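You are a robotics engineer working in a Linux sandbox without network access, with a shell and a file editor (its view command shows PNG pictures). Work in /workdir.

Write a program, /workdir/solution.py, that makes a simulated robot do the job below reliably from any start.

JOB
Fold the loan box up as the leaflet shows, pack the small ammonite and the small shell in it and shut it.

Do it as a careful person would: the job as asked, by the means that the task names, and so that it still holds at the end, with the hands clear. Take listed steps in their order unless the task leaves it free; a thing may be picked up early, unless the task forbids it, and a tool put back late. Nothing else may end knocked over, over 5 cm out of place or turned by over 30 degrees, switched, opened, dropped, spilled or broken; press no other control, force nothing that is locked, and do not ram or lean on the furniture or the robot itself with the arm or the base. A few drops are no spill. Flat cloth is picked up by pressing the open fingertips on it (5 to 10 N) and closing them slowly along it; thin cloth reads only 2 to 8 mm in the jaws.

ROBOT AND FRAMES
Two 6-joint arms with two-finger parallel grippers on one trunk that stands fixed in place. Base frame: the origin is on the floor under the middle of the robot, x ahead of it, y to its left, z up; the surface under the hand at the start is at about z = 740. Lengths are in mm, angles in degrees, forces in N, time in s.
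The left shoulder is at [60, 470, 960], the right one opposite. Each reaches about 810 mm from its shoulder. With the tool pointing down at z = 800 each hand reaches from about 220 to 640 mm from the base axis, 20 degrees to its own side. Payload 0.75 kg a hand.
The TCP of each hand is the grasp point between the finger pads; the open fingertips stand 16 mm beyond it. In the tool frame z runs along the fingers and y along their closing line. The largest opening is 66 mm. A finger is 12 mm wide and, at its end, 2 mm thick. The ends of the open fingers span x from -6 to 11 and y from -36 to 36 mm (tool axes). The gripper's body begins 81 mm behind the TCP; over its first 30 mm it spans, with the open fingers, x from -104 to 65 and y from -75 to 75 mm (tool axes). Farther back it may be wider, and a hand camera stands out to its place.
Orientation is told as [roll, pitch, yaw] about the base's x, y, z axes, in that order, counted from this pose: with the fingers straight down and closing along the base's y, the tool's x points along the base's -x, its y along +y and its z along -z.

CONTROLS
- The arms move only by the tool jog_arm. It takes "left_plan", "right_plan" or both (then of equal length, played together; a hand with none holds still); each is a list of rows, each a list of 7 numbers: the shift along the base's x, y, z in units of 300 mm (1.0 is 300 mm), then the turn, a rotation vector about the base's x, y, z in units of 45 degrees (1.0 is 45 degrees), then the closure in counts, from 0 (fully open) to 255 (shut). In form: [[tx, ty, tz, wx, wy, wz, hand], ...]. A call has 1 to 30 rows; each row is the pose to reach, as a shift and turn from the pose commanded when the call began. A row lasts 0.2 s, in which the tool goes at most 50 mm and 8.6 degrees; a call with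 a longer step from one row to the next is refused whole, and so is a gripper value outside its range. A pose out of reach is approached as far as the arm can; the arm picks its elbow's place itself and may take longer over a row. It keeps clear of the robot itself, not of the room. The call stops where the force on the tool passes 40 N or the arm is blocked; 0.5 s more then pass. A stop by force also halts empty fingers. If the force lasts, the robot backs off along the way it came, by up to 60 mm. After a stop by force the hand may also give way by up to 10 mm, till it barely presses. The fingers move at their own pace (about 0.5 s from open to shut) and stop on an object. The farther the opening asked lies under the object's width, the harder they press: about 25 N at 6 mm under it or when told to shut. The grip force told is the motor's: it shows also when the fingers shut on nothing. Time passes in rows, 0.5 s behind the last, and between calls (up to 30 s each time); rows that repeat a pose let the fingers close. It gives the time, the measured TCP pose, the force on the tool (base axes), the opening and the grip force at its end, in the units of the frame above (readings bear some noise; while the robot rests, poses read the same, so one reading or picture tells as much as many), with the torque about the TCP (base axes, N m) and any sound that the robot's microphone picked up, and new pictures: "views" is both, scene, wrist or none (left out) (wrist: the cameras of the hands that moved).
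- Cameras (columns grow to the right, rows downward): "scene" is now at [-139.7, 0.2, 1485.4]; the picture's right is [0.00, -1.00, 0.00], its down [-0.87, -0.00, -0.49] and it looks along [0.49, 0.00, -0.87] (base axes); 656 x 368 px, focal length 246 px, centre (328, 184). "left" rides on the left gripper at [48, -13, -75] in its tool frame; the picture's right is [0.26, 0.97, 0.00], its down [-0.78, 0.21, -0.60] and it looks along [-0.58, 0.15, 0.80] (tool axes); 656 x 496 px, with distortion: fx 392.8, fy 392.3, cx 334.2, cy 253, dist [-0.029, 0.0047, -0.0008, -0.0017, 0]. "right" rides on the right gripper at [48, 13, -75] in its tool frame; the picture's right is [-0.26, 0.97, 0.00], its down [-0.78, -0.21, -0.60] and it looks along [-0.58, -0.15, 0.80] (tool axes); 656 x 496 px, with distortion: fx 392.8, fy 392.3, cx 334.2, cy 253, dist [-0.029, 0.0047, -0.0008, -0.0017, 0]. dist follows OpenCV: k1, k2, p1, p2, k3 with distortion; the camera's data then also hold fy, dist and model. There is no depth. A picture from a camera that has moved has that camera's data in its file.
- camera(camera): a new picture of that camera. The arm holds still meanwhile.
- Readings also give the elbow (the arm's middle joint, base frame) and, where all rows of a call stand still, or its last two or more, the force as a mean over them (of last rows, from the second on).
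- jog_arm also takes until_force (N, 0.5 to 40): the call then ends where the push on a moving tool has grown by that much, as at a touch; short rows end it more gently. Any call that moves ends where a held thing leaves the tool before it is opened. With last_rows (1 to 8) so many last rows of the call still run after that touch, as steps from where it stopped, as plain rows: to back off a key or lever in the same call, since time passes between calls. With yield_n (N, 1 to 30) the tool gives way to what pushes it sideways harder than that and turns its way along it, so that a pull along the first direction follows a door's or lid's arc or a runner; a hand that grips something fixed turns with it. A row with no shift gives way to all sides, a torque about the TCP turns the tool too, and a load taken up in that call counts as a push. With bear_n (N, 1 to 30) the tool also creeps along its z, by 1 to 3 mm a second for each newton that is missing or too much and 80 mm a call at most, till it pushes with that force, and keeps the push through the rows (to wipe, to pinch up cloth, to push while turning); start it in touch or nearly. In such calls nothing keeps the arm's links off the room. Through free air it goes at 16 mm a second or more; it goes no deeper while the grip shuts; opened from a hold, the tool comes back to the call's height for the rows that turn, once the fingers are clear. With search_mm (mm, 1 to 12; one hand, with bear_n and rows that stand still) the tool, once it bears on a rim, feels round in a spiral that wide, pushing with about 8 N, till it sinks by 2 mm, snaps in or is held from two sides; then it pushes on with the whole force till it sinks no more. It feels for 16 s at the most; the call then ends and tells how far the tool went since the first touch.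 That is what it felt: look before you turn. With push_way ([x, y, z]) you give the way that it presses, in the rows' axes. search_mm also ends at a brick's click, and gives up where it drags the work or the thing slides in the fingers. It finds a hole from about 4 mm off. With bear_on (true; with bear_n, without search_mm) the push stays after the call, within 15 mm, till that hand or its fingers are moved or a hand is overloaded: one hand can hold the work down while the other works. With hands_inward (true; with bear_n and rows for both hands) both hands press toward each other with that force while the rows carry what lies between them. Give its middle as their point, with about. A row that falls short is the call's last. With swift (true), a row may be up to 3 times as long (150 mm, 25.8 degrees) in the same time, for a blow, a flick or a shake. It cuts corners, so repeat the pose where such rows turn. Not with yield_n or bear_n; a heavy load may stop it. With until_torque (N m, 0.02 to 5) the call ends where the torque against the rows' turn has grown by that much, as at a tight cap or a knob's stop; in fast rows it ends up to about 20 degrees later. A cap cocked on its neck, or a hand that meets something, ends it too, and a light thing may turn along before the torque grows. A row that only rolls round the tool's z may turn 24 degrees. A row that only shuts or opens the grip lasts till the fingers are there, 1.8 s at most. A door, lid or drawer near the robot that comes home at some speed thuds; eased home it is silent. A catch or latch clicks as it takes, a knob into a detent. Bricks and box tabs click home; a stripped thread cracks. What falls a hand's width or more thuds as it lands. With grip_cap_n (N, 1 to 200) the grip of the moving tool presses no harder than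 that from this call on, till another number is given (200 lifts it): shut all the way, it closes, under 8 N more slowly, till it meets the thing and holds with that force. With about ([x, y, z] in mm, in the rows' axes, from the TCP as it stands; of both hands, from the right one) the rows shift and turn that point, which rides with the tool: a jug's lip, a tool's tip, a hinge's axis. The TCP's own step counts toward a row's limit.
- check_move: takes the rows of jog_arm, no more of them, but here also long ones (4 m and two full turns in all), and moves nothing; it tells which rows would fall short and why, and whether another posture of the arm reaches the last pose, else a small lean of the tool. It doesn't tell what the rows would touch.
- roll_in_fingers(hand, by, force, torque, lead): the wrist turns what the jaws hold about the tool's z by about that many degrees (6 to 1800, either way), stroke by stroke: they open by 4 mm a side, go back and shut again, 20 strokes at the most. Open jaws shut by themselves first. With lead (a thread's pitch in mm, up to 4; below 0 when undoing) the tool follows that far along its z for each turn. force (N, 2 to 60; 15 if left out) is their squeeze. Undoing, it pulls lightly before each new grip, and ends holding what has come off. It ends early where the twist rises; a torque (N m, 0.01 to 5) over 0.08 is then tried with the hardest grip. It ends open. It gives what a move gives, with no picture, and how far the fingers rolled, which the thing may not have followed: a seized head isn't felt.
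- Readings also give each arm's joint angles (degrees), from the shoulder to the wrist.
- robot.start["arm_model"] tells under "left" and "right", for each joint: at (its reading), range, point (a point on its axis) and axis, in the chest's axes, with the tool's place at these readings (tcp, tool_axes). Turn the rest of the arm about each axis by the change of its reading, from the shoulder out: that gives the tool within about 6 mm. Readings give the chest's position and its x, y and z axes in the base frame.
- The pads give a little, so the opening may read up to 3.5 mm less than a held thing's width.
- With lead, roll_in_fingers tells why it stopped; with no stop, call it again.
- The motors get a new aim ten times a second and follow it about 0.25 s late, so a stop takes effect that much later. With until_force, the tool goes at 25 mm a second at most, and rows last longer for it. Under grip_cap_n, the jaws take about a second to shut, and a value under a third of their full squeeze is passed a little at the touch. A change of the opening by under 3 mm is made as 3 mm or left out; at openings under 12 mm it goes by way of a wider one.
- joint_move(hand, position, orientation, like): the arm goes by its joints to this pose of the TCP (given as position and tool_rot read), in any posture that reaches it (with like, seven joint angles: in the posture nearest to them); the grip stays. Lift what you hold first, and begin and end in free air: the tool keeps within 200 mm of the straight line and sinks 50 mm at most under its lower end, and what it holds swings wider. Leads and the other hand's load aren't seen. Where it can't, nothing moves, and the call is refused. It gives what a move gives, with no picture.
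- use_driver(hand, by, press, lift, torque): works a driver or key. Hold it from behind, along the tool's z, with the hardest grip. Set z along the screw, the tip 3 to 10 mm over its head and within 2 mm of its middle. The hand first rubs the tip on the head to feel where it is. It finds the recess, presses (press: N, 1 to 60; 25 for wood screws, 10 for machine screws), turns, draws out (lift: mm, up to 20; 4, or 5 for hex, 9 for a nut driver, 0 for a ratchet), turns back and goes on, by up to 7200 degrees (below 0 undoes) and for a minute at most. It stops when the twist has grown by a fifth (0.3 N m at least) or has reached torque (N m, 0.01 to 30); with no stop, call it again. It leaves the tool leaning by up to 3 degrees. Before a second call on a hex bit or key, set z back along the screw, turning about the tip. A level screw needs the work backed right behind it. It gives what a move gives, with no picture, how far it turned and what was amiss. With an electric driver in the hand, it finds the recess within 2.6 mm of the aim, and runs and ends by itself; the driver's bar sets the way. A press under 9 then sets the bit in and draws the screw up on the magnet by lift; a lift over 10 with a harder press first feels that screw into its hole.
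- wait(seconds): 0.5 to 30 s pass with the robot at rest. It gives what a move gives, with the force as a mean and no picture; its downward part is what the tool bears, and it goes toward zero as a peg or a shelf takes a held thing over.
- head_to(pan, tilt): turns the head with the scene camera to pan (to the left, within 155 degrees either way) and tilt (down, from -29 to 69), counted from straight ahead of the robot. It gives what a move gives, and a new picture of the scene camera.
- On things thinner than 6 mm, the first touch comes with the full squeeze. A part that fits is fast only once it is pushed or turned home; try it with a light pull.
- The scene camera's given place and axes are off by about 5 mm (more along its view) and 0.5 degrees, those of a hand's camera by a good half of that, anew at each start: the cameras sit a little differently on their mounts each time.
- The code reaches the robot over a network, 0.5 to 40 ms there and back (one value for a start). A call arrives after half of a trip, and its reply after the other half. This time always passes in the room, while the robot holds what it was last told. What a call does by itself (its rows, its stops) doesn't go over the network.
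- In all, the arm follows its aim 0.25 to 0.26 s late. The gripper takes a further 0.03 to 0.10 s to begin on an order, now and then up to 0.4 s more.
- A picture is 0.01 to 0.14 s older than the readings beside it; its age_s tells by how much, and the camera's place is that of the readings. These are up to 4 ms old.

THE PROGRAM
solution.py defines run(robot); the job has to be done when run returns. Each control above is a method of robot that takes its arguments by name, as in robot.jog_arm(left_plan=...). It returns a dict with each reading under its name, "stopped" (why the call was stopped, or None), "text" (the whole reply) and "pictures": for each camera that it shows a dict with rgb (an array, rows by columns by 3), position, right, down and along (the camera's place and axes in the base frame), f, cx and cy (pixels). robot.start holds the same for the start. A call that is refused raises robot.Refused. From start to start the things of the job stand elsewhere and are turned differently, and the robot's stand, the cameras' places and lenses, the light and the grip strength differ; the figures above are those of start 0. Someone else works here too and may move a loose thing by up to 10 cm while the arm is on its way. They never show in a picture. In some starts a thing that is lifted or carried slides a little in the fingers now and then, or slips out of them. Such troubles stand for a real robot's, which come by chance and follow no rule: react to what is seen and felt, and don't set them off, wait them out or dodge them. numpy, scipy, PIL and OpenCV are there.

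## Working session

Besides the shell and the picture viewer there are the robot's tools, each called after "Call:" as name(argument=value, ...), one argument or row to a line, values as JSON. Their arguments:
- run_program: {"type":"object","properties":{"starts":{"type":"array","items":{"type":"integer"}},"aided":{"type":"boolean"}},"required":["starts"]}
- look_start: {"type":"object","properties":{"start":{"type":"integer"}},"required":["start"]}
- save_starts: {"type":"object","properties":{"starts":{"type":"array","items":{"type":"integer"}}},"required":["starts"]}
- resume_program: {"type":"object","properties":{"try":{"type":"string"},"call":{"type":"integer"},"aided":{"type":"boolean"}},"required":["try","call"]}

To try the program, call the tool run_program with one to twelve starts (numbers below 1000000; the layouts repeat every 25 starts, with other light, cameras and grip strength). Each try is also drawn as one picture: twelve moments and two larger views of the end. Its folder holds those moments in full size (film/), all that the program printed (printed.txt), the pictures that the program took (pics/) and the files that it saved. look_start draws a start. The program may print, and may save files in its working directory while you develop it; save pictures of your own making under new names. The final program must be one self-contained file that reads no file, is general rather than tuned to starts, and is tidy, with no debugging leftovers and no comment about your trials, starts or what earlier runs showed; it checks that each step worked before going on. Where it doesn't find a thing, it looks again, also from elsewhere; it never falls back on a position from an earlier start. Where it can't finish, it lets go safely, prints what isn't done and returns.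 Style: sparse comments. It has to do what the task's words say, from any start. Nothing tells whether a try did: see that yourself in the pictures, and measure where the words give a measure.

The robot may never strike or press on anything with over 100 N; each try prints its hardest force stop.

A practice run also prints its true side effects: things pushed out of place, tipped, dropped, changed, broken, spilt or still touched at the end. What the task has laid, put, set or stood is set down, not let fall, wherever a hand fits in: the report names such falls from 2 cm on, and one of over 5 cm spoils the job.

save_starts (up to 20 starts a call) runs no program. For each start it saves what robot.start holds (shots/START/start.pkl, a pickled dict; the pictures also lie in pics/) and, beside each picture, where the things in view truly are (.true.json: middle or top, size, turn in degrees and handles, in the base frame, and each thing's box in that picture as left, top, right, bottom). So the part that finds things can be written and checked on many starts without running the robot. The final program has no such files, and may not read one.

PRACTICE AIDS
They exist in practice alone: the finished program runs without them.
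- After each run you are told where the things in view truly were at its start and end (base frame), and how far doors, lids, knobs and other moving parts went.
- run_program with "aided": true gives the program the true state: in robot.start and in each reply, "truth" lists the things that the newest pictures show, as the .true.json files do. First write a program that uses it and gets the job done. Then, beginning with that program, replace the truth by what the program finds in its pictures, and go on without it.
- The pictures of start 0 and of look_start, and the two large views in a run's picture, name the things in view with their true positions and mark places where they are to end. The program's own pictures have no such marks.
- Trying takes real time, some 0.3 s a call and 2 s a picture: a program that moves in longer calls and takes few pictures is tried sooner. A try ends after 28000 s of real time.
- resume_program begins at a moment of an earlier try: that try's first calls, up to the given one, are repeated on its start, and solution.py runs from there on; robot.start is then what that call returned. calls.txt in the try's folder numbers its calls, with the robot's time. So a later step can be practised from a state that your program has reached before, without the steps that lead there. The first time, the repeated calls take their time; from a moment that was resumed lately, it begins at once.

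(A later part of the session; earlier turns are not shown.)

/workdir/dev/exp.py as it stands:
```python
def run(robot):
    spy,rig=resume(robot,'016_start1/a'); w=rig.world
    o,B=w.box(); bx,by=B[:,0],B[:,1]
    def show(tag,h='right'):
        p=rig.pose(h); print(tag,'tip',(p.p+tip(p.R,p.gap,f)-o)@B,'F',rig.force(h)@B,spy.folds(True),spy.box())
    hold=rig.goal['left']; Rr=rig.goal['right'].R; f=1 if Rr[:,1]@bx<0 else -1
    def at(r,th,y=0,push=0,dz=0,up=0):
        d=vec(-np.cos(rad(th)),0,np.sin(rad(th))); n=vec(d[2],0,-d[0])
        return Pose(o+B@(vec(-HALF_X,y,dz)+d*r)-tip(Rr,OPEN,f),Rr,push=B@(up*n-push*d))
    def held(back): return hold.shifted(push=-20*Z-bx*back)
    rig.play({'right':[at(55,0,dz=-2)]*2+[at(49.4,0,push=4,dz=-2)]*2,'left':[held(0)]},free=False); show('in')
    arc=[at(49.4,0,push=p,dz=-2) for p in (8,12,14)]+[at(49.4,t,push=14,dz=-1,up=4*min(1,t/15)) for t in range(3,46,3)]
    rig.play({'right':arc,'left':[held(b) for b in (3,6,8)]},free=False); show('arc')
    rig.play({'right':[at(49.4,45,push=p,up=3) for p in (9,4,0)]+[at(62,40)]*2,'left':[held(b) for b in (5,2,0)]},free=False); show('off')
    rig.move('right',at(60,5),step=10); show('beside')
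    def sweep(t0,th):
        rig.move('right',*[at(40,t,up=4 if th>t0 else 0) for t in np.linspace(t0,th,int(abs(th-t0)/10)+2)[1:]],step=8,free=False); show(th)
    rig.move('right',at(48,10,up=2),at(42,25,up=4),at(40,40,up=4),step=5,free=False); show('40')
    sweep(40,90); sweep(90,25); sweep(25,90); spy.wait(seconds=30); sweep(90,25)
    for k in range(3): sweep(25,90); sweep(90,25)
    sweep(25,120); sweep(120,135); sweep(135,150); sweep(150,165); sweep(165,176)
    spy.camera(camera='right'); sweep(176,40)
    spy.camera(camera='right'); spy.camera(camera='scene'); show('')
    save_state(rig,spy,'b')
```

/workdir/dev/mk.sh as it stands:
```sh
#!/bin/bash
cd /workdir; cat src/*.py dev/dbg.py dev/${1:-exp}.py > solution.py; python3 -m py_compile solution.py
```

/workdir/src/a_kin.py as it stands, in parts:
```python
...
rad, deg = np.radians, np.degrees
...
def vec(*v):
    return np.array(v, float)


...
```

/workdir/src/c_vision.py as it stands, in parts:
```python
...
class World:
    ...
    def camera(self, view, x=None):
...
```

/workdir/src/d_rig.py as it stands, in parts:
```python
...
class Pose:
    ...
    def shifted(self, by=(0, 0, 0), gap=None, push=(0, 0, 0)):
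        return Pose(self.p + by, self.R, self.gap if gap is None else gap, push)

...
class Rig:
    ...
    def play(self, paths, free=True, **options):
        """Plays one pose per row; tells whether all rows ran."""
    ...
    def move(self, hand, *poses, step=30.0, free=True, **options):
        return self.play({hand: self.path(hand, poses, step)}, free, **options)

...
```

Call:
resume_program(
  try="016_start1",
  call=42,
  aided=true,
)

```text
start 1: the program ran to its end; ended at 124 s after 25 calls; force stops 0; side effects: loan box is still touched; picture: runs/018_start1/film.png
truly, at the start (base frame, mm): loan box middle [360.0, -92.0, 741.0], turned -170.0 degrees; small ammonite middle [420.0, 243.0, 751.0], turned -99.0 degrees; loan box inside top [360.0, -94.0, 743.0], turned -170.0 degrees; small shell middle [359.0, 117.0, 751.0], turned 174.0 degrees; loan box right side middle [255.0, -110.0, 741.0], turned to -0.0 degrees (shut 90.0, open 0.0); loan box back wall middle [376.0, -184.0, 741.0], turned to -0.0 degrees (shut 90.0, open 0.0); loan box front wall middle [343.0, 1.0, 741.0], turned to -0.0 degrees (shut 90.0, open 0.0); loan box right back ear middle [271.0, -202.0, 741.0], turned to 0.0 degrees (shut 90.0, open 0.0); loan box wall top middle [339.0, 28.0, 741.0], turned to -0.0 degrees (shut 90.0, open 0.0); loan box right front ear middle [239.0, -17.0, 741.0], turned to -0.0 degrees (shut 90.0, open 0.0); loan box left side middle [464.0, -73.0, 741.0], turned to -0.0 degrees (shut 90.0, open 0.0); loan box inner wall middle [334.0, 55.0, 741.0], turned to 0.0 degrees (shut 90.0, open 0.0); loan box left back ear middle [480.0, -165.0, 741.0], turned to 0.0 degrees (shut 90.0, open 0.0); loan box left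 front ear middle [448.0, 20.0, 741.0], turned to -0.0 degrees (shut 90.0, open 0.0); loan box lid middle [391.0, -271.0, 741.0], turned to 0.0 degrees (shut 90.0, open 0.0); loan box right lid wing middle [298.0, -291.0, 741.0], turned to 0.0 degrees (shut 90.0, open 0.0)
truly, at the end (base frame, mm): loan box middle [360.0, -95.0, 741.0], turned -170.0 degrees; small ammonite middle [420.0, 243.0, 751.0], turned -99.0 degrees; loan box inside top [361.0, -97.0, 743.0], turned -170.0 degrees; small shell middle [359.0, 117.0, 751.0], turned 174.0 degrees; loan box left side middle [463.0, -76.0, 750.0], turned to 19.1 degrees (shut 90.0, open 0.0); loan box front wall middle [343.0, -3.0, 742.0], turned to 0.0 degrees (shut 90.0, open 0.0); loan box wall top middle [338.0, 24.0, 742.0], turned to -0.0 degrees (shut 90.0, open 0.0); loan box left front ear middle [446.0, 17.0, 750.0], turned to -0.0 degrees (shut 90.0, open 0.0); loan box right side middle [256.0, -114.0, 742.0], turned to 0.0 degrees (shut 90.0, open 0.0); loan box left back ear middle [479.0, -168.0, 751.0], turned to 3.5 degrees (shut 90.0, open 0.0); loan box right front ear middle [239.0, -21.0, 742.0], turned to 0.0 degrees (shut 90.0, open 0.0); loan box inner wall middle [333.0, 51.0, 742.0], turned to -0.0 degrees (shut 90.0, open 0.0); loan box back wall middle [377.0, -187.0, 741.0], turned to 0.0 degrees (shut 90.0, open 0.0); loan box right back ear middle [273.0, -206.0, 742.0], turned to 0.0 degrees (shut 90.0, open 0.0); loan box left lid wing middle [487.0, -260.0, 742.0], turned to 0.0 degrees (shut 90.0, open 0.0); loan box lid middle [393.0, -275.0, 742.0], turned to -0.0 degrees (shut 90.0, open 0.0)
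truly, parts that move: loan box right side turns from 90 (shut) to 0 (open) degrees: -0 at the start, -0 to -0 on the way, 0 at the end; loan box back wall turns from 90 (shut) to 0 (open) degrees: -0 at the start, -0 to -0 on the way, 0 at the end; loan box front wall turns from 90 (shut) to 0 (open) degrees: -0 at the start, -0 to -0 on the way, 0 at the end; loan box right back ear turns from 90 (shut) to 0 (open) degrees: 0 at the start, 0 to 0 on the way, 0 at the end; loan box wall top turns from 90 (shut) to 0 (open) degrees: -0 at the start, -0 to -0 on the way, -0 at the end; loan box right front ear turns from 90 (shut) to 0 (open) degrees: -0 at the start, -0 to -0 on the way, 0 at the end; loan box left side turns from 90 (shut) to 0 (open) degrees: -0 at the start, -0 to 46.5 on the way, 19.1 at the end; loan box inner wall turns from 90 (shut) to 0 (open) degrees: 0 at the start, 0 to 0 on the way, -0 at the end
p [-131.2   -1.8   -1. ] F [-8.5 -2.2 -1.3] {'lback ear': 4} ([360.0, -93.0, 741.0], -169.0, 0)
arc tip [-115.8    0.7   34.5] F [-12.4  -2.3   4.6] {'lside': 46, 'lback ear': 4} ([360.0, -94.0, 741.0], -170.0, 0)
off tip [-130.     1.4   37.8] F [3.8 2.3 0.8] {'lside': 19, 'lback ear': 4} ([360.0, -95.0, 741.0], -170.0, 0)
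beside tip [-140.7   -0.7    4.5] F [4.  1.2 1. ] {'lside': 19, 'lback ear': 4} ([360.0, -95.0, 741.0], -170.0, 0)
40 tip [-110.5   -6.3   30.2] F [-4.2 -1.9 -1.5] {'lside': 21, 'lback ear': 4} ([360.0, -95.0, 741.0], -170.0, 0)
90 tip [-75.2  -5.   39.7] F [-3.8 -2.7 -1.3] {'lside': 21, 'lback ear': 4} ([360.0, -95.0, 741.0], -170.0, 0)
25 tip [-117.7    1.    16.3] F [2.9 0.6 1. ] {'lside': 20, 'lback ear': 4} ([360.0, -95.0, 741.0], -170.0, 0)
90 tip [-75.4  -5.9  38.3] F [-3.  -2.2 -1.1] {'lside': 20, 'lback ear': 4} ([360.0, -95.0, 741.0], -170.0, 0)
25 tip [-118.7    0.6   16. ] F [3.8 1.6 0.8] {'lside': 20, 'lback ear': 4} ([360.0, -95.0, 741.0], -170.0, 0)
90 tip [-75.1  -5.4  39.7] F [-4.  -2.  -1.1] {'lside': 20, 'lback ear': 4} ([360.0, -95.0, 741.0], -170.0, 0)
25 tip [-117.7    1.    16.5] F [3.6 1.1 0. ] {'lside': 20, 'lback ear': 4} ([360.0, -95.0, 741.0], -170.0, 0)
90 tip [-74.6  -5.4  39.8] F [-4.5 -1.4 -1. ] {'lside': 20, 'lback ear': 4} ([360.0, -95.0, 741.0], -170.0, 0)
25 tip [-118.4   -0.3   15.7] F [3.8 1.4 0.3] {'lside': 20, 'lback ear': 4} ([360.0, -95.0, 741.0], -170.0, 0)
90 tip [-76.1  -5.9  39.9] F [-3.3 -1.9 -1.2] {'lside': 19, 'lback ear': 4} ([360.0, -95.0, 741.0], -170.0, 0)
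25 tip [-117.8    1.    16.9] F [3.1 2.4 1.4] {'lside': 19, 'lback ear': 4} ([360.0, -95.0, 741.0], -170.0, 0)
120 tip [-55.   -2.3  31.2] F [-3.  -2.4 -1.5] {'lside': 19, 'lback ear': 4} ([360.0, -95.0, 741.0], -170.0, 0)
135 tip [-47.1  -1.8  23.9] F [-3.  -2.  -1.5] {'lside': 19, 'lback ear': 4} ([360.0, -95.0, 741.0], -170.0, 0)
150 tip [-43.3  -0.8  14.8] F [-0.8 -0.7  1.7] {'lside': 19, 'lback ear': 4} ([360.0, -95.0, 741.0], -170.0, 0)
165 tip [-42.9  -0.7   7. ] F [-3.6 -0.6  2.6] {'lside': 19, 'lback ear': 4} ([360.0, -95.0, 741.0], -170.0, 0)
176 tip [-43.    0.6   2. ] F [0.5 1.3 5.9] {'lside': 19, 'lback ear': 4} ([360.0, -95.0, 741.0], -170.0, 0)
   [22] taken
40 tip [-112.2   -0.2   24.9] F [3.4 1.3 1. ] {'lside': 19, 'lback ear': 4} ([360.0, -95.0, 741.0], -170.0, 0)
   [24] taken
   [25] taken
 tip [-112.2   -0.2   24.9] F [3.4 1.3 1. ] {'lside': 19, 'lback ear': 4} ([360.0, -95.0, 741.0], -170.0, 0)
STATE b call 25
```

```bash
cd /workdir && python3 - <<'E'
s=open('dev/exp.py').read()
s=s.replace("016_start1/a","018_start1/b")
a=s.index("    rig.play({'right':[at(55"); b=s.index("    spy.camera(camera='right'); sweep(176")
s=s[:a]+'''    def ride(th,force):
        if th>80: return at(36,th,up=force,y=10)
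        e=at(49.4,th,y=10); depth=min(13,49.4*np.sin(rad(th))-3)
        way=vec(np.cos(rad(25)),0,np.sin(rad(25)))
        return e.shifted(B@vec(np.sin(rad(10)),0,-np.cos(rad(10)))*depth,push=B@way*force/np.sin(rad(min(90,th+25))))
    def sweep(t0,th):
        rig.move('right',*[ride(t,3.5 if th>t0 else 0) for t in np.linspace(t0,th,int(abs(th-t0)/10)+2)[int(th<t0):]],step=8,free=False); show(th)
    rig.move('right',at(45,45),at(62,35),at(60,5),ride(19,0).shifted(-bx*5),step=10); show('beside')
    sweep(19,40); sweep(40,90); sweep(90,25); sweep(25,90); spy.wait(seconds=30); sweep(90,25)
    for k in range(2): sweep(25,90); sweep(90,25)
    sweep(25,120); sweep(120,135); sweep(135,150); sweep(150,165); sweep(165,176)
'''+s[b:]
open('dev/exp.py','w').write(s)
E
dev/mk.sh; python3 dev/fake.py 2>&1 | tail -1 | cut -c1-100; tail -1 runs/018_start1/calls.txt
```

```text
STATE b call 20
67 124.1 s camera
```

Call:
resume_program(
  try="018_start1",
  call=67,
  aided=true,
)

```text
start 1: the program ran to its end; ended at 187 s after 20 calls; force stops 0; side effects: loan box is still touched; picture: runs/019_start1/film.png
truly, at the start (base frame, mm): loan box middle [360.0, -92.0, 741.0], turned -170.0 degrees; small ammonite middle [420.0, 243.0, 751.0], turned -99.0 degrees; loan box inside top [360.0, -94.0, 743.0], turned -170.0 degrees; small shell middle [359.0, 117.0, 751.0], turned 174.0 degrees; loan box right side middle [255.0, -110.0, 741.0], turned to -0.0 degrees (shut 90.0, open 0.0); loan box back wall middle [376.0, -184.0, 741.0], turned to -0.0 degrees (shut 90.0, open 0.0); loan box front wall middle [343.0, 1.0, 741.0], turned to -0.0 degrees (shut 90.0, open 0.0); loan box right back ear middle [271.0, -202.0, 741.0], turned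 to 0.0 degrees (shut 90.0, open 0.0); loan box wall top middle [339.0, 28.0, 741.0], turned to -0.0 degrees (shut 90.0, open 0.0); loan box right front ear middle [239.0, -17.0, 741.0], turned to -0.0 degrees (shut 90.0, open 0.0); loan box left side middle [464.0, -73.0, 741.0], turned to -0.0 degrees (shut 90.0, open 0.0); loan box inner wall middle [334.0, 55.0, 741.0], turned to 0.0 degrees (shut 90.0, open 0.0); loan box left back ear middle [480.0, -165.0, 741.0], turned to 0.0 degrees (shut 90.0, open 0.0); loan box left front ear middle [448.0, 20.0, 741.0], turned to -0.0 degrees (shut 90.0, open 0.0); loan box lid middle [391.0, -271.0, 741.0], turned to 0.0 degrees (shut 90.0, open 0.0); loan box right lid wing middle [298.0, -291.0, 741.0], turned to 0.0 degrees (shut 90.0, open 0.0)
truly, at the end (base frame, mm): loan box middle [360.0, -96.0, 741.0], turned -170.0 degrees; small ammonite middle [420.0, 243.0, 751.0], turned -99.0 degrees; loan box inside top [360.0, -97.0, 743.0], turned -170.0 degrees; small shell middle [359.0, 117.0, 751.0], turned 174.0 degrees; loan box left side middle [445.0, -80.0, 766.0], turned to 77.3 degrees (shut 90.0, open 0.0); loan box front wall middle [343.0, -3.0, 742.0], turned to 0.1 degrees (shut 90.0, open 0.0); loan box left back ear middle [463.0, -172.0, 765.0], turned to -1.2 degrees (shut 90.0, open 0.0); loan box wall top middle [338.0, 24.0, 742.0], turned to -0.0 degrees (shut 90.0, open 0.0); loan box right side middle [255.0, -115.0, 742.0], turned to 0.0 degrees (shut 90.0, open 0.0); loan box left front ear middle [429.0, 13.0, 765.0], turned to -1.1 degrees (shut 90.0, open 0.0); loan box right front ear middle [238.0, -21.0, 742.0], turned to 0.1 degrees (shut 90.0, open 0.0); loan box inner wall middle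 [333.0, 51.0, 742.0], turned to -0.0 degrees (shut 90.0, open 0.0); loan box back wall middle [377.0, -188.0, 741.0], turned to 0.0 degrees (shut 90.0, open 0.0); loan box right back ear middle [272.0, -206.0, 742.0], turned to 0.0 degrees (shut 90.0, open 0.0); loan box left lid wing middle [487.0, -261.0, 742.0], turned to 0.0 degrees (shut 90.0, open 0.0); loan box lid middle [393.0, -275.0, 742.0], turned to 0.0 degrees (shut 90.0, open 0.0)
truly, parts that move: loan box right side turns from 90 (shut) to 0 (open) degrees: -0 at the start, -0 to -0 on the way, 0 at the end; loan box back wall turns from 90 (shut) to 0 (open) degrees: -0 at the start, -0.4 to -0 on the way, 0 at the end; loan box front wall turns from 90 (shut) to 0 (open) degrees: -0 at the start, -0 to 0.1 on the way, 0.1 at the end; loan box right back ear turns from 90 (shut) to 0 (open) degrees: 0 at the start, 0 to 0 on the way, 0 at the end; loan box wall top turns from 90 (shut) to 0 (open) degrees: -0 at the start, -0 to -0 on the way, -0 at the end; loan box right front ear turns from 90 (shut) to 0 (open) degrees: -0 at the start, -0 to 0.1 on the way, 0.1 at the end; loan box left side turns from 90 (shut) to 0 (open) degrees: -0 at the start, -0 to 138.2 on the way, 77.3 at the end; loan box inner wall turns from 90 (shut) to 0 (open) degrees: 0 at the start, 0 to 0 on the way, -0 at the end
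beside tip [-132.2   10.     4.4] F [-5.2 -2.7 -1.7] {'lside': 19, 'lback ear': 4} ([360.0, -95.0, 741.0], -170.0, 0)
40 tip [-118.8    9.6   20.9] F [-6.3 -2.  -2.1] {'lside': 40, 'lback ear': 4} ([360.0, -95.0, 741.0], -170.0, 0)
90 tip [-84.9   9.6  39.6] F [-6.4 -1.8  0.2] {'lside': 88, 'lback ear': 4} ([360.0, -95.0, 741.0], -170.0, 0)
25 tip [-124.7    9.     8.5] F [4.  1.  1.6] {'lside': 42, 'lback ear': 4} ([360.0, -95.0, 741.0], -170.0, 0)
90 tip [-82.2   7.6  36.6] F [-7.2 -3.  -2. ] {'lside': 93, 'lback ear': 4} ([360.0, -95.0, 741.0], -170.0, 0)
25 tip [-123.8   10.     7.1] F [2.3 0.7 1.1] {'lside': 54, 'lback ear': 4} ([360.0, -95.0, 741.0], -170.0, 0)
90 tip [-81.5   5.6  37. ] F [-5.6 -2.6 -1.6] {'lside': 93, 'lback ear': 4} ([360.0, -95.0, 741.0], -170.0, 0)
25 tip [-123.8   10.4    8.5] F [3.1 0.2 1.5] {'lside': 54, 'lback ear': 4} ([360.0, -95.0, 741.0], -170.0, 0)
90 tip [-81.1   6.9  37.1] F [-6.  -3.2 -2.2] {'lside': 93, 'lback ear': 4} ([360.0, -95.0, 741.0], -170.0, 0)
25 tip [-123.8   10.3    8.1] F [2.4 1.8 1.1] {'lside': 54, 'lback ear': 4} ([360.0, -95.0, 741.0], -170.0, 0)
120 tip [-66.3   7.7  34.4] F [-6.9 -3.9  0.2] {'lside': 117, 'lback ear': 3} ([360.0, -96.0, 742.0], -170.0, 0)
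135 tip [-57.4   7.7  28.5] F [-3.7 -2.   2.7] {'lside': 133} ([360.0, -96.0, 741.0], -170.0, 0)
150 tip [-58.4   7.9  25.8] F [-4.8 -1.4 10.9] {'lside': 134} ([360.0, -96.0, 741.0], -170.0, 0)
165 tip [-60.5   7.4  22.1] F [-4.6  0.3 14.9] {'lside': 136, 'lfront ear': -3, 'lback ear': -2} ([360.0, -96.0, 741.0], -170.0, 0)
176 tip [-62.1   7.3  19.6] F [-4.2  1.  16.6] {'lside': 138, 'lfront ear': -7, 'lback ear': -7} ([360.0, -96.0, 741.0], -170.0, 0)
   [17] taken
40 tip [-117.1   10.8   18.9] F [3.5 1.6 1.6] {'lside': 77, 'lfront ear': -1, 'lback ear': -1} ([360.0, -96.0, 741.0], -170.0, 0)
   [19] taken
   [20] taken
 tip [-117.1   10.8   18.9] F [3.5 1.6 1.6] {'lside': 77, 'lfront ear': -1, 'lback ear': -1} ([360.0, -96.0, 741.0], -170.0, 0)
STATE b call 20
```

```bash
cd /workdir && ls -la . src dev && wc -l src/*.py dev/*.py && cat src/a_kin.py src/b_box.py
```

```text
.:
total 4344
drwxr-xr-x  9 agent agent    4096 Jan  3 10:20 .
drwxr-xr-x 22 root  root     4096 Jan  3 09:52 ..
drwxr-xr-x  2 agent agent    4096 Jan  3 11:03 __pycache__
drwxr-xr-x  2 agent agent    4096 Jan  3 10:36 dev
-rw-r--r--  1 agent agent  840956 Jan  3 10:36 m.png
-rw-r--r--  1 agent agent 1967915 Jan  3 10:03 m2.png
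-rw-r--r--  1 agent agent 1563445 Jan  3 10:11 mosaic.png
drwxr-xr-x  2 agent agent    4096 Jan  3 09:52 pics
drwxr-xr-x 20 agent agent    4096 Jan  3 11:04 runs
drwxr-xr-x 27 agent agent    4096 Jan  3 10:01 shots
-rw-r--r--  1 agent agent   32080 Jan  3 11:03 solution.py
drwxr-xr-x  2 agent agent    4096 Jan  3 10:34 src
drwxr-xr-x  3 agent agent    4096 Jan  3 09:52 start0

dev:
total 200
drwxr-xr-x 2 agent agent  4096 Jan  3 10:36 .
drwxr-xr-x 9 agent agent  4096 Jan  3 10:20 ..
-rw-r--r-- 1 agent agent  4275 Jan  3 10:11 ba.py
-rw-r--r-- 1 agent agent 39492 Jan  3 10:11 bacams.pkl
-rw-r--r-- 1 agent agent  1305 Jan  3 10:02 base.py
-rw-r--r-- 1 agent agent 37724 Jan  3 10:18 cal1.pkl
-rw-r--r-- 1 agent agent 37724 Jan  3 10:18 cal8.pkl
-rw-r--r-- 1 agent agent  2404 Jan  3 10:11 calib.py
-rw-r--r-- 1 agent agent   389 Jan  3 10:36 cat.py
-rw-r--r-- 1 agent agent  1906 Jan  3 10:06 collect.py
-rw-r--r-- 1 agent agent  1943 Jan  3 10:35 dbg.py
-rw-r--r-- 1 agent agent  1532 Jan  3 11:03 exp.py
-rw-r--r-- 1 agent agent  1228 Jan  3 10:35 fake.py
-rw-r--r-- 1 agent agent  1490 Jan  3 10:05 geo.py
-rw-r--r-- 1 agent agent  1401 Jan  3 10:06 kin.py
-rw-r--r-- 1 agent agent   227 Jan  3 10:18 lib.py
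-rwxr-xr-x 1 agent agent   115 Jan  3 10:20 mk.sh
-rw-r--r-- 1 agent agent  3746 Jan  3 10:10 mosaic.py
-rw-r--r-- 1 agent agent  1367 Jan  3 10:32 stiff.py
-rw-r--r-- 1 agent agent   213 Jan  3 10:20 t.py
-rw-r--r-- 1 agent agent  1045 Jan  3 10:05 top.py
-rw-r--r-- 1 agent agent   728 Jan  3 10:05 truepose.npy

src:
total 44
drwxr-xr-x 2 agent agent  4096 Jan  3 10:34 .
drwxr-xr-x 9 agent agent  4096 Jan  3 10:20 ..
-rw-r--r-- 1 agent agent  3409 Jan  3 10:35 a_kin.py
-rw-r--r-- 1 agent agent  4752 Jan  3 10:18 b_box.py
-rw-r--r-- 1 agent agent 12388 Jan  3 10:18 c_vision.py
-rw-r--r-- 1 agent agent  8056 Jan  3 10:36 d_rig.py
  107 src/a_kin.py
   92 src/b_box.py
  242 src/c_vision.py
  161 src/d_rig.py
   54 dev/ba.py
   26 dev/base.py
   33 dev/calib.py
    6 dev/cat.py
   32 dev/collect.py
   29 dev/dbg.py
   24 dev/exp.py
   21 dev/fake.py
   31 dev/geo.py
   27 dev/kin.py
    4 dev/lib.py
   60 dev/mosaic.py
   26 dev/stiff.py
    4 dev/t.py
   18 dev/top.py
  997 total
"""Folds the loan box, packs the two fossils and shuts it. Lengths in mm, forces in N."""
import cv2
import numpy as np
from scipy.ndimage import map_coordinates
from scipy.spatial.transform import Rotation

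TABLE = 740.0
HANDS = ("left", "right")
X, Y, Z = np.eye(3)
rad, deg = np.radians, np.degrees


class Trouble(Exception):
    """A step cannot be finished."""


def vec(*v):
    return np.array(v, float)


def unit(v):
    return v / np.linalg.norm(v, axis=-1, keepdims=True)


def rot(w):
    return cv2.Rodrigues(np.asarray(w, float))[0]


def rotvec(R):
    return Rotation.from_matrix(R).as_rotvec()


def angle_between(A, B):
    return np.arccos(np.clip(((A * B).sum() - 1) / 2, -1, 1))


def wrap(a):
    return (a + np.pi) % (2 * np.pi) - np.pi


# ---------------------------------------------------------------- kinematics

SIDE = {"left": -1, "right": 1}
UPPER_ARM, ELBOW_BEND, FOREARM, HAND = 305.94, np.arctan2(60, 300), 300.0, 199.7
WRIST_TO_TOOL = np.array([[0, 0, 1.0], [0, 1, 0], [-1, 0, 0]])
DOWN = np.diag([-1.0, 1, -1])


def shoulder(hand):
    return vec(60, -470 * SIDE[hand], 960)


def chain(hand, q):
    """TCP, tool axes, and a point on and the direction of each joint's axis."""
    s, top = SIDE[hand], shoulder(hand)
    waist = rot(Z * s * q[0])
    elbow = top + waist @ rot(Y * (q[1] + ELBOW_BEND)) @ Z * UPPER_ARM
    fore = waist @ rot(Y * (q[1] + q[2] - np.pi / 2))
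    wrist = elbow + fore[:, 0] * FOREARM
    rolled = fore @ rot(X * s * q[3])
    pitched = rolled @ rot(Y * q[4])
    R = pitched @ rot(X * s * q[5]) @ WRIST_TO_TOOL
    points = np.array([top, top, elbow, wrist, wrist, wrist])
    axes = np.array([s * Z, waist[:, 1], waist[:, 1], s * fore[:, 0], rolled[:, 1], s * pitched[:, 0]])
    return wrist + R[:, 2] * HAND, R, points, axes


def forward(hand, q):
    return chain(hand, q)[:2]


def inverse(hand, p, R):
    """Joint angles for a pose; beyond reach, those of the stretched arm."""
    s = SIDE[hand]
    d = p - R[:, 2] * HAND - shoulder(hand)
    azimuth, span = np.arctan2(d[1], d[0]), min(np.linalg.norm(d), UPPER_ARM + FOREARM - 0.1)
    lift = np.arccos((UPPER_ARM ** 2 + span ** 2 - FOREARM ** 2) / (2 * UPPER_ARM * span))
    bend = np.arccos((UPPER_ARM ** 2 + FOREARM ** 2 - span ** 2) / (2 * UPPER_ARM * FOREARM))
    q1 = np.arctan2(np.hypot(d[0], d[1]), d[2]) - lift - ELBOW_BEND
    q2 = np.pi - bend + ELBOW_BEND
    M = (rot(Z * azimuth) @ rot(Y * (q1 + q2 - np.pi / 2))).T @ R @ WRIST_TO_TOOL.T
    return vec(s * azimuth, q1, q2, s * np.arctan2(M[1, 0], -M[2, 0]),
               np.arccos(np.clip(M[0, 0], -1, 1)), s * np.arctan2(M[0, 1], M[0, 2]))


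def jacobian(hand, q):
    p, _, points, axes = chain(hand, q)
    return np.vstack([np.cross(axes, p - points).T, axes.T])


def weight_torques(hand, q):
    _, R, points, axes = chain(hand, q)
    links = ((0.8, points[1:3].mean(0), 2), (0.75, points[2:4].mean(0), 3), (0.9, points[3] + R @ vec(-15, 0, 90), 6))
    return sum((axes * np.cross(at - points, -9.81e-3 * kg * Z)).sum(1) * (np.arange(6) < n) for kg, at, n in links)


def read_pose(reply, hand):
    R = Rotation.from_euler("xyz", reply[hand + "_tool_rot"], degrees=True).as_matrix() @ DOWN
    return vec(*reply[hand + "_position"]), R


def tool_axes(pointing, closing):
    z = unit(vec(*pointing))
    y = unit(vec(*closing) - z * (z @ closing))
    return np.column_stack([np.cross(y, z), y, z])


# ---------------------------------------------------------------- the box
# Box frame: origin in the middle of the floor panel, x to its right side, y to its lid.

CARD = 3.0
HALF_X, HALF_Y, WALL = 81.5, 69.1, 49.2
FRONT_TOP, INNER_TOP, INNER_END = -118.2, -124.9, -172.3
LID_ROOT, LID_END, FLAP_END = 118.1, 246.1, 287.9
EAR_ROOT, WING_ROOT, WING_END = 65.7, 77.1, 118.4


class Panel:
    """A convex piece of the blank. Its outline starts and ends on its hinge; `cut` marks the free edges."""

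    def __init__(self, parent, pivot, outward, outline, cut, marks=()):
        self.parent = parent
        self.pivot = vec(*pivot, 0)
        self.outward = vec(*outward, 0)
        self.axis = np.cross(self.outward, Z)
        self.outline = np.array([(*p, 0) for p in outline], float)
        along = np.roll(self.outline, -1, 0) - self.outline
        self.normals = unit(np.cross(along, Z))
        self.normals *= np.sign(((self.outline - self.outline.mean(0)) * self.normals).sum(1))[:, None]
        edges = [(self.outline[i], self.outline[i] + along[i], self.normals[i]) for i in cut]
        edges += [(vec(*a, 0), vec(*b, 0), vec(*n, 0)) for a, b, n in marks]
        spots = []
        for a, b, n in edges:
            length = np.linalg.norm(b - a)
            spots += [(a + (b - a) * s / length, n) for s in np.linspace(2, length - 2, max(2, int(length / 3)))]
        self.rim, self.rim_normals = np.array(spots).reshape(-1, 2, 3).transpose(1, 0, 2)


def box_panels():
    def both(half):
        return half + [(-x, y) for x, y in reversed(half)]

    slots = [((s * 27, y), (s * 63, y), (0, n)) for s in (1, -1) for y, n in ((-60.3, -1), (-64.8, 1))]
    tabs = [((s * a, y), (s * b, y), (0, -1)) for s in (1, -1)
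            for a, b, y in ((0, 27, INNER_END), (29.5, 60.5, -175.3), (63, 76, INNER_END))]
    panels = {
        "floor": Panel(None, (0, 0), (0, 0), both([(HALF_X, -HALF_Y), (HALF_X, HALF_Y)]), (), slots),
        "front": Panel("floor", (0, -HALF_Y), (0, -1), both([(83.2, -HALF_Y), (83.2, FRONT_TOP)]), (0, 2)),
        "top": Panel("front", (0, FRONT_TOP), (0, -1), both([(79.2, FRONT_TOP), (78.9, INNER_TOP)]), (0, 2)),
        "inner": Panel("top", (0, INNER_TOP), (0, -1), both([(78.9, INNER_TOP), (76.1, INNER_END)]), (0, 2), tabs),
        "back": Panel("floor", (0, HALF_Y), (0, 1), both([(81.7, HALF_Y), (81.7, LID_ROOT)]), (0, 2)),
        "lid": Panel("back", (0, LID_ROOT), (0, 1), both([(77.9, LID_ROOT), (77.9, LID_END)]), ()),
        "flap": Panel("lid", (0, LID_END), (0, 1), both([(72.8, LID_END), (60.8, FLAP_END)]), (0, 1, 2)),
    }
    wing = [(WING_ROOT, 124.9), (85.4, 126.6), (93.7, 132.2), (102.2, 141.6), (110.6, 154.7),
            (WING_END, 170.3), (WING_END, 224.6), (WING_ROOT, 240.7)]
    for s, name in ((1, "right"), (-1, "left")):
        def mirrored(outline):
            return [(s * x, y) for x, y in outline]

        panels[name + " side"] = Panel("floor", (s * HALF_X, 0), (s, 0), mirrored(
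            [(HALF_X, -66.3), (130.9, -66.3), (130.9, 66.3), (HALF_X, 66.3)]), (1,))
        for t, end, reach in ((-1, "front", 125.9), (1, "back", 122.7)):
            ear = [(85, EAR_ROOT), (85, reach), (119, reach), (129, reach - 20.2), (129, EAR_ROOT)]
            panels[f"{name} {end} ear"] = Panel(name + " side", (s * 106.7, t * EAR_ROOT), (0, t),
                                                mirrored([(x, t * y) for x, y in ear]), range(4))
        panels[name + " wing"] = Panel("lid", (s * WING_ROOT, 182.3), (s, 0), mirrored(wing), range(7))
    return panels


PANELS = box_panels()
HINGES = [name for name in PANELS if name != "floor"]


def panel_frames(angles, origin=np.zeros(3), axes=np.eye(3)):
    """For each panel, (R, t) that takes a point of the flat blank to where it is."""
    frames = {"floor": (axes, origin)}
    for name in HINGES:
        panel = PANELS[name]
        R, t = frames[panel.parent]
        fold = rot(panel.axis * angles.get(name, 0.0))
        frames[name] = (R @ fold, t + R @ (panel.pivot - fold @ panel.pivot))
    return frames


def hidden(points, owner, eye, frames):
    """Which points a panel other than their own hides from the eye."""
    out = np.zeros(len(points), bool)
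    for i, (name, (R, t)) in enumerate(frames.items()):
        panel = PANELS[name]
        e, p = (eye - t) @ R, (points - t) @ R
        for face in (-CARD / 2, CARD / 2):
            crosses = ((e[2] - face) * (p[:, 2] - face) < 0) & (np.abs(p[:, 2]) > CARD / 2 + 0.3) & (owner != i)
            hit = e + (p[crosses] - e) * ((e[2] - face) / (e[2] - p[crosses, 2]))[:, None]
            inside = (((hit[:, None] - panel.outline) * panel.normals).sum(2) < 1.0).all(1)
            out[np.flatnonzero(crosses)[inside]] = True
    return out
```

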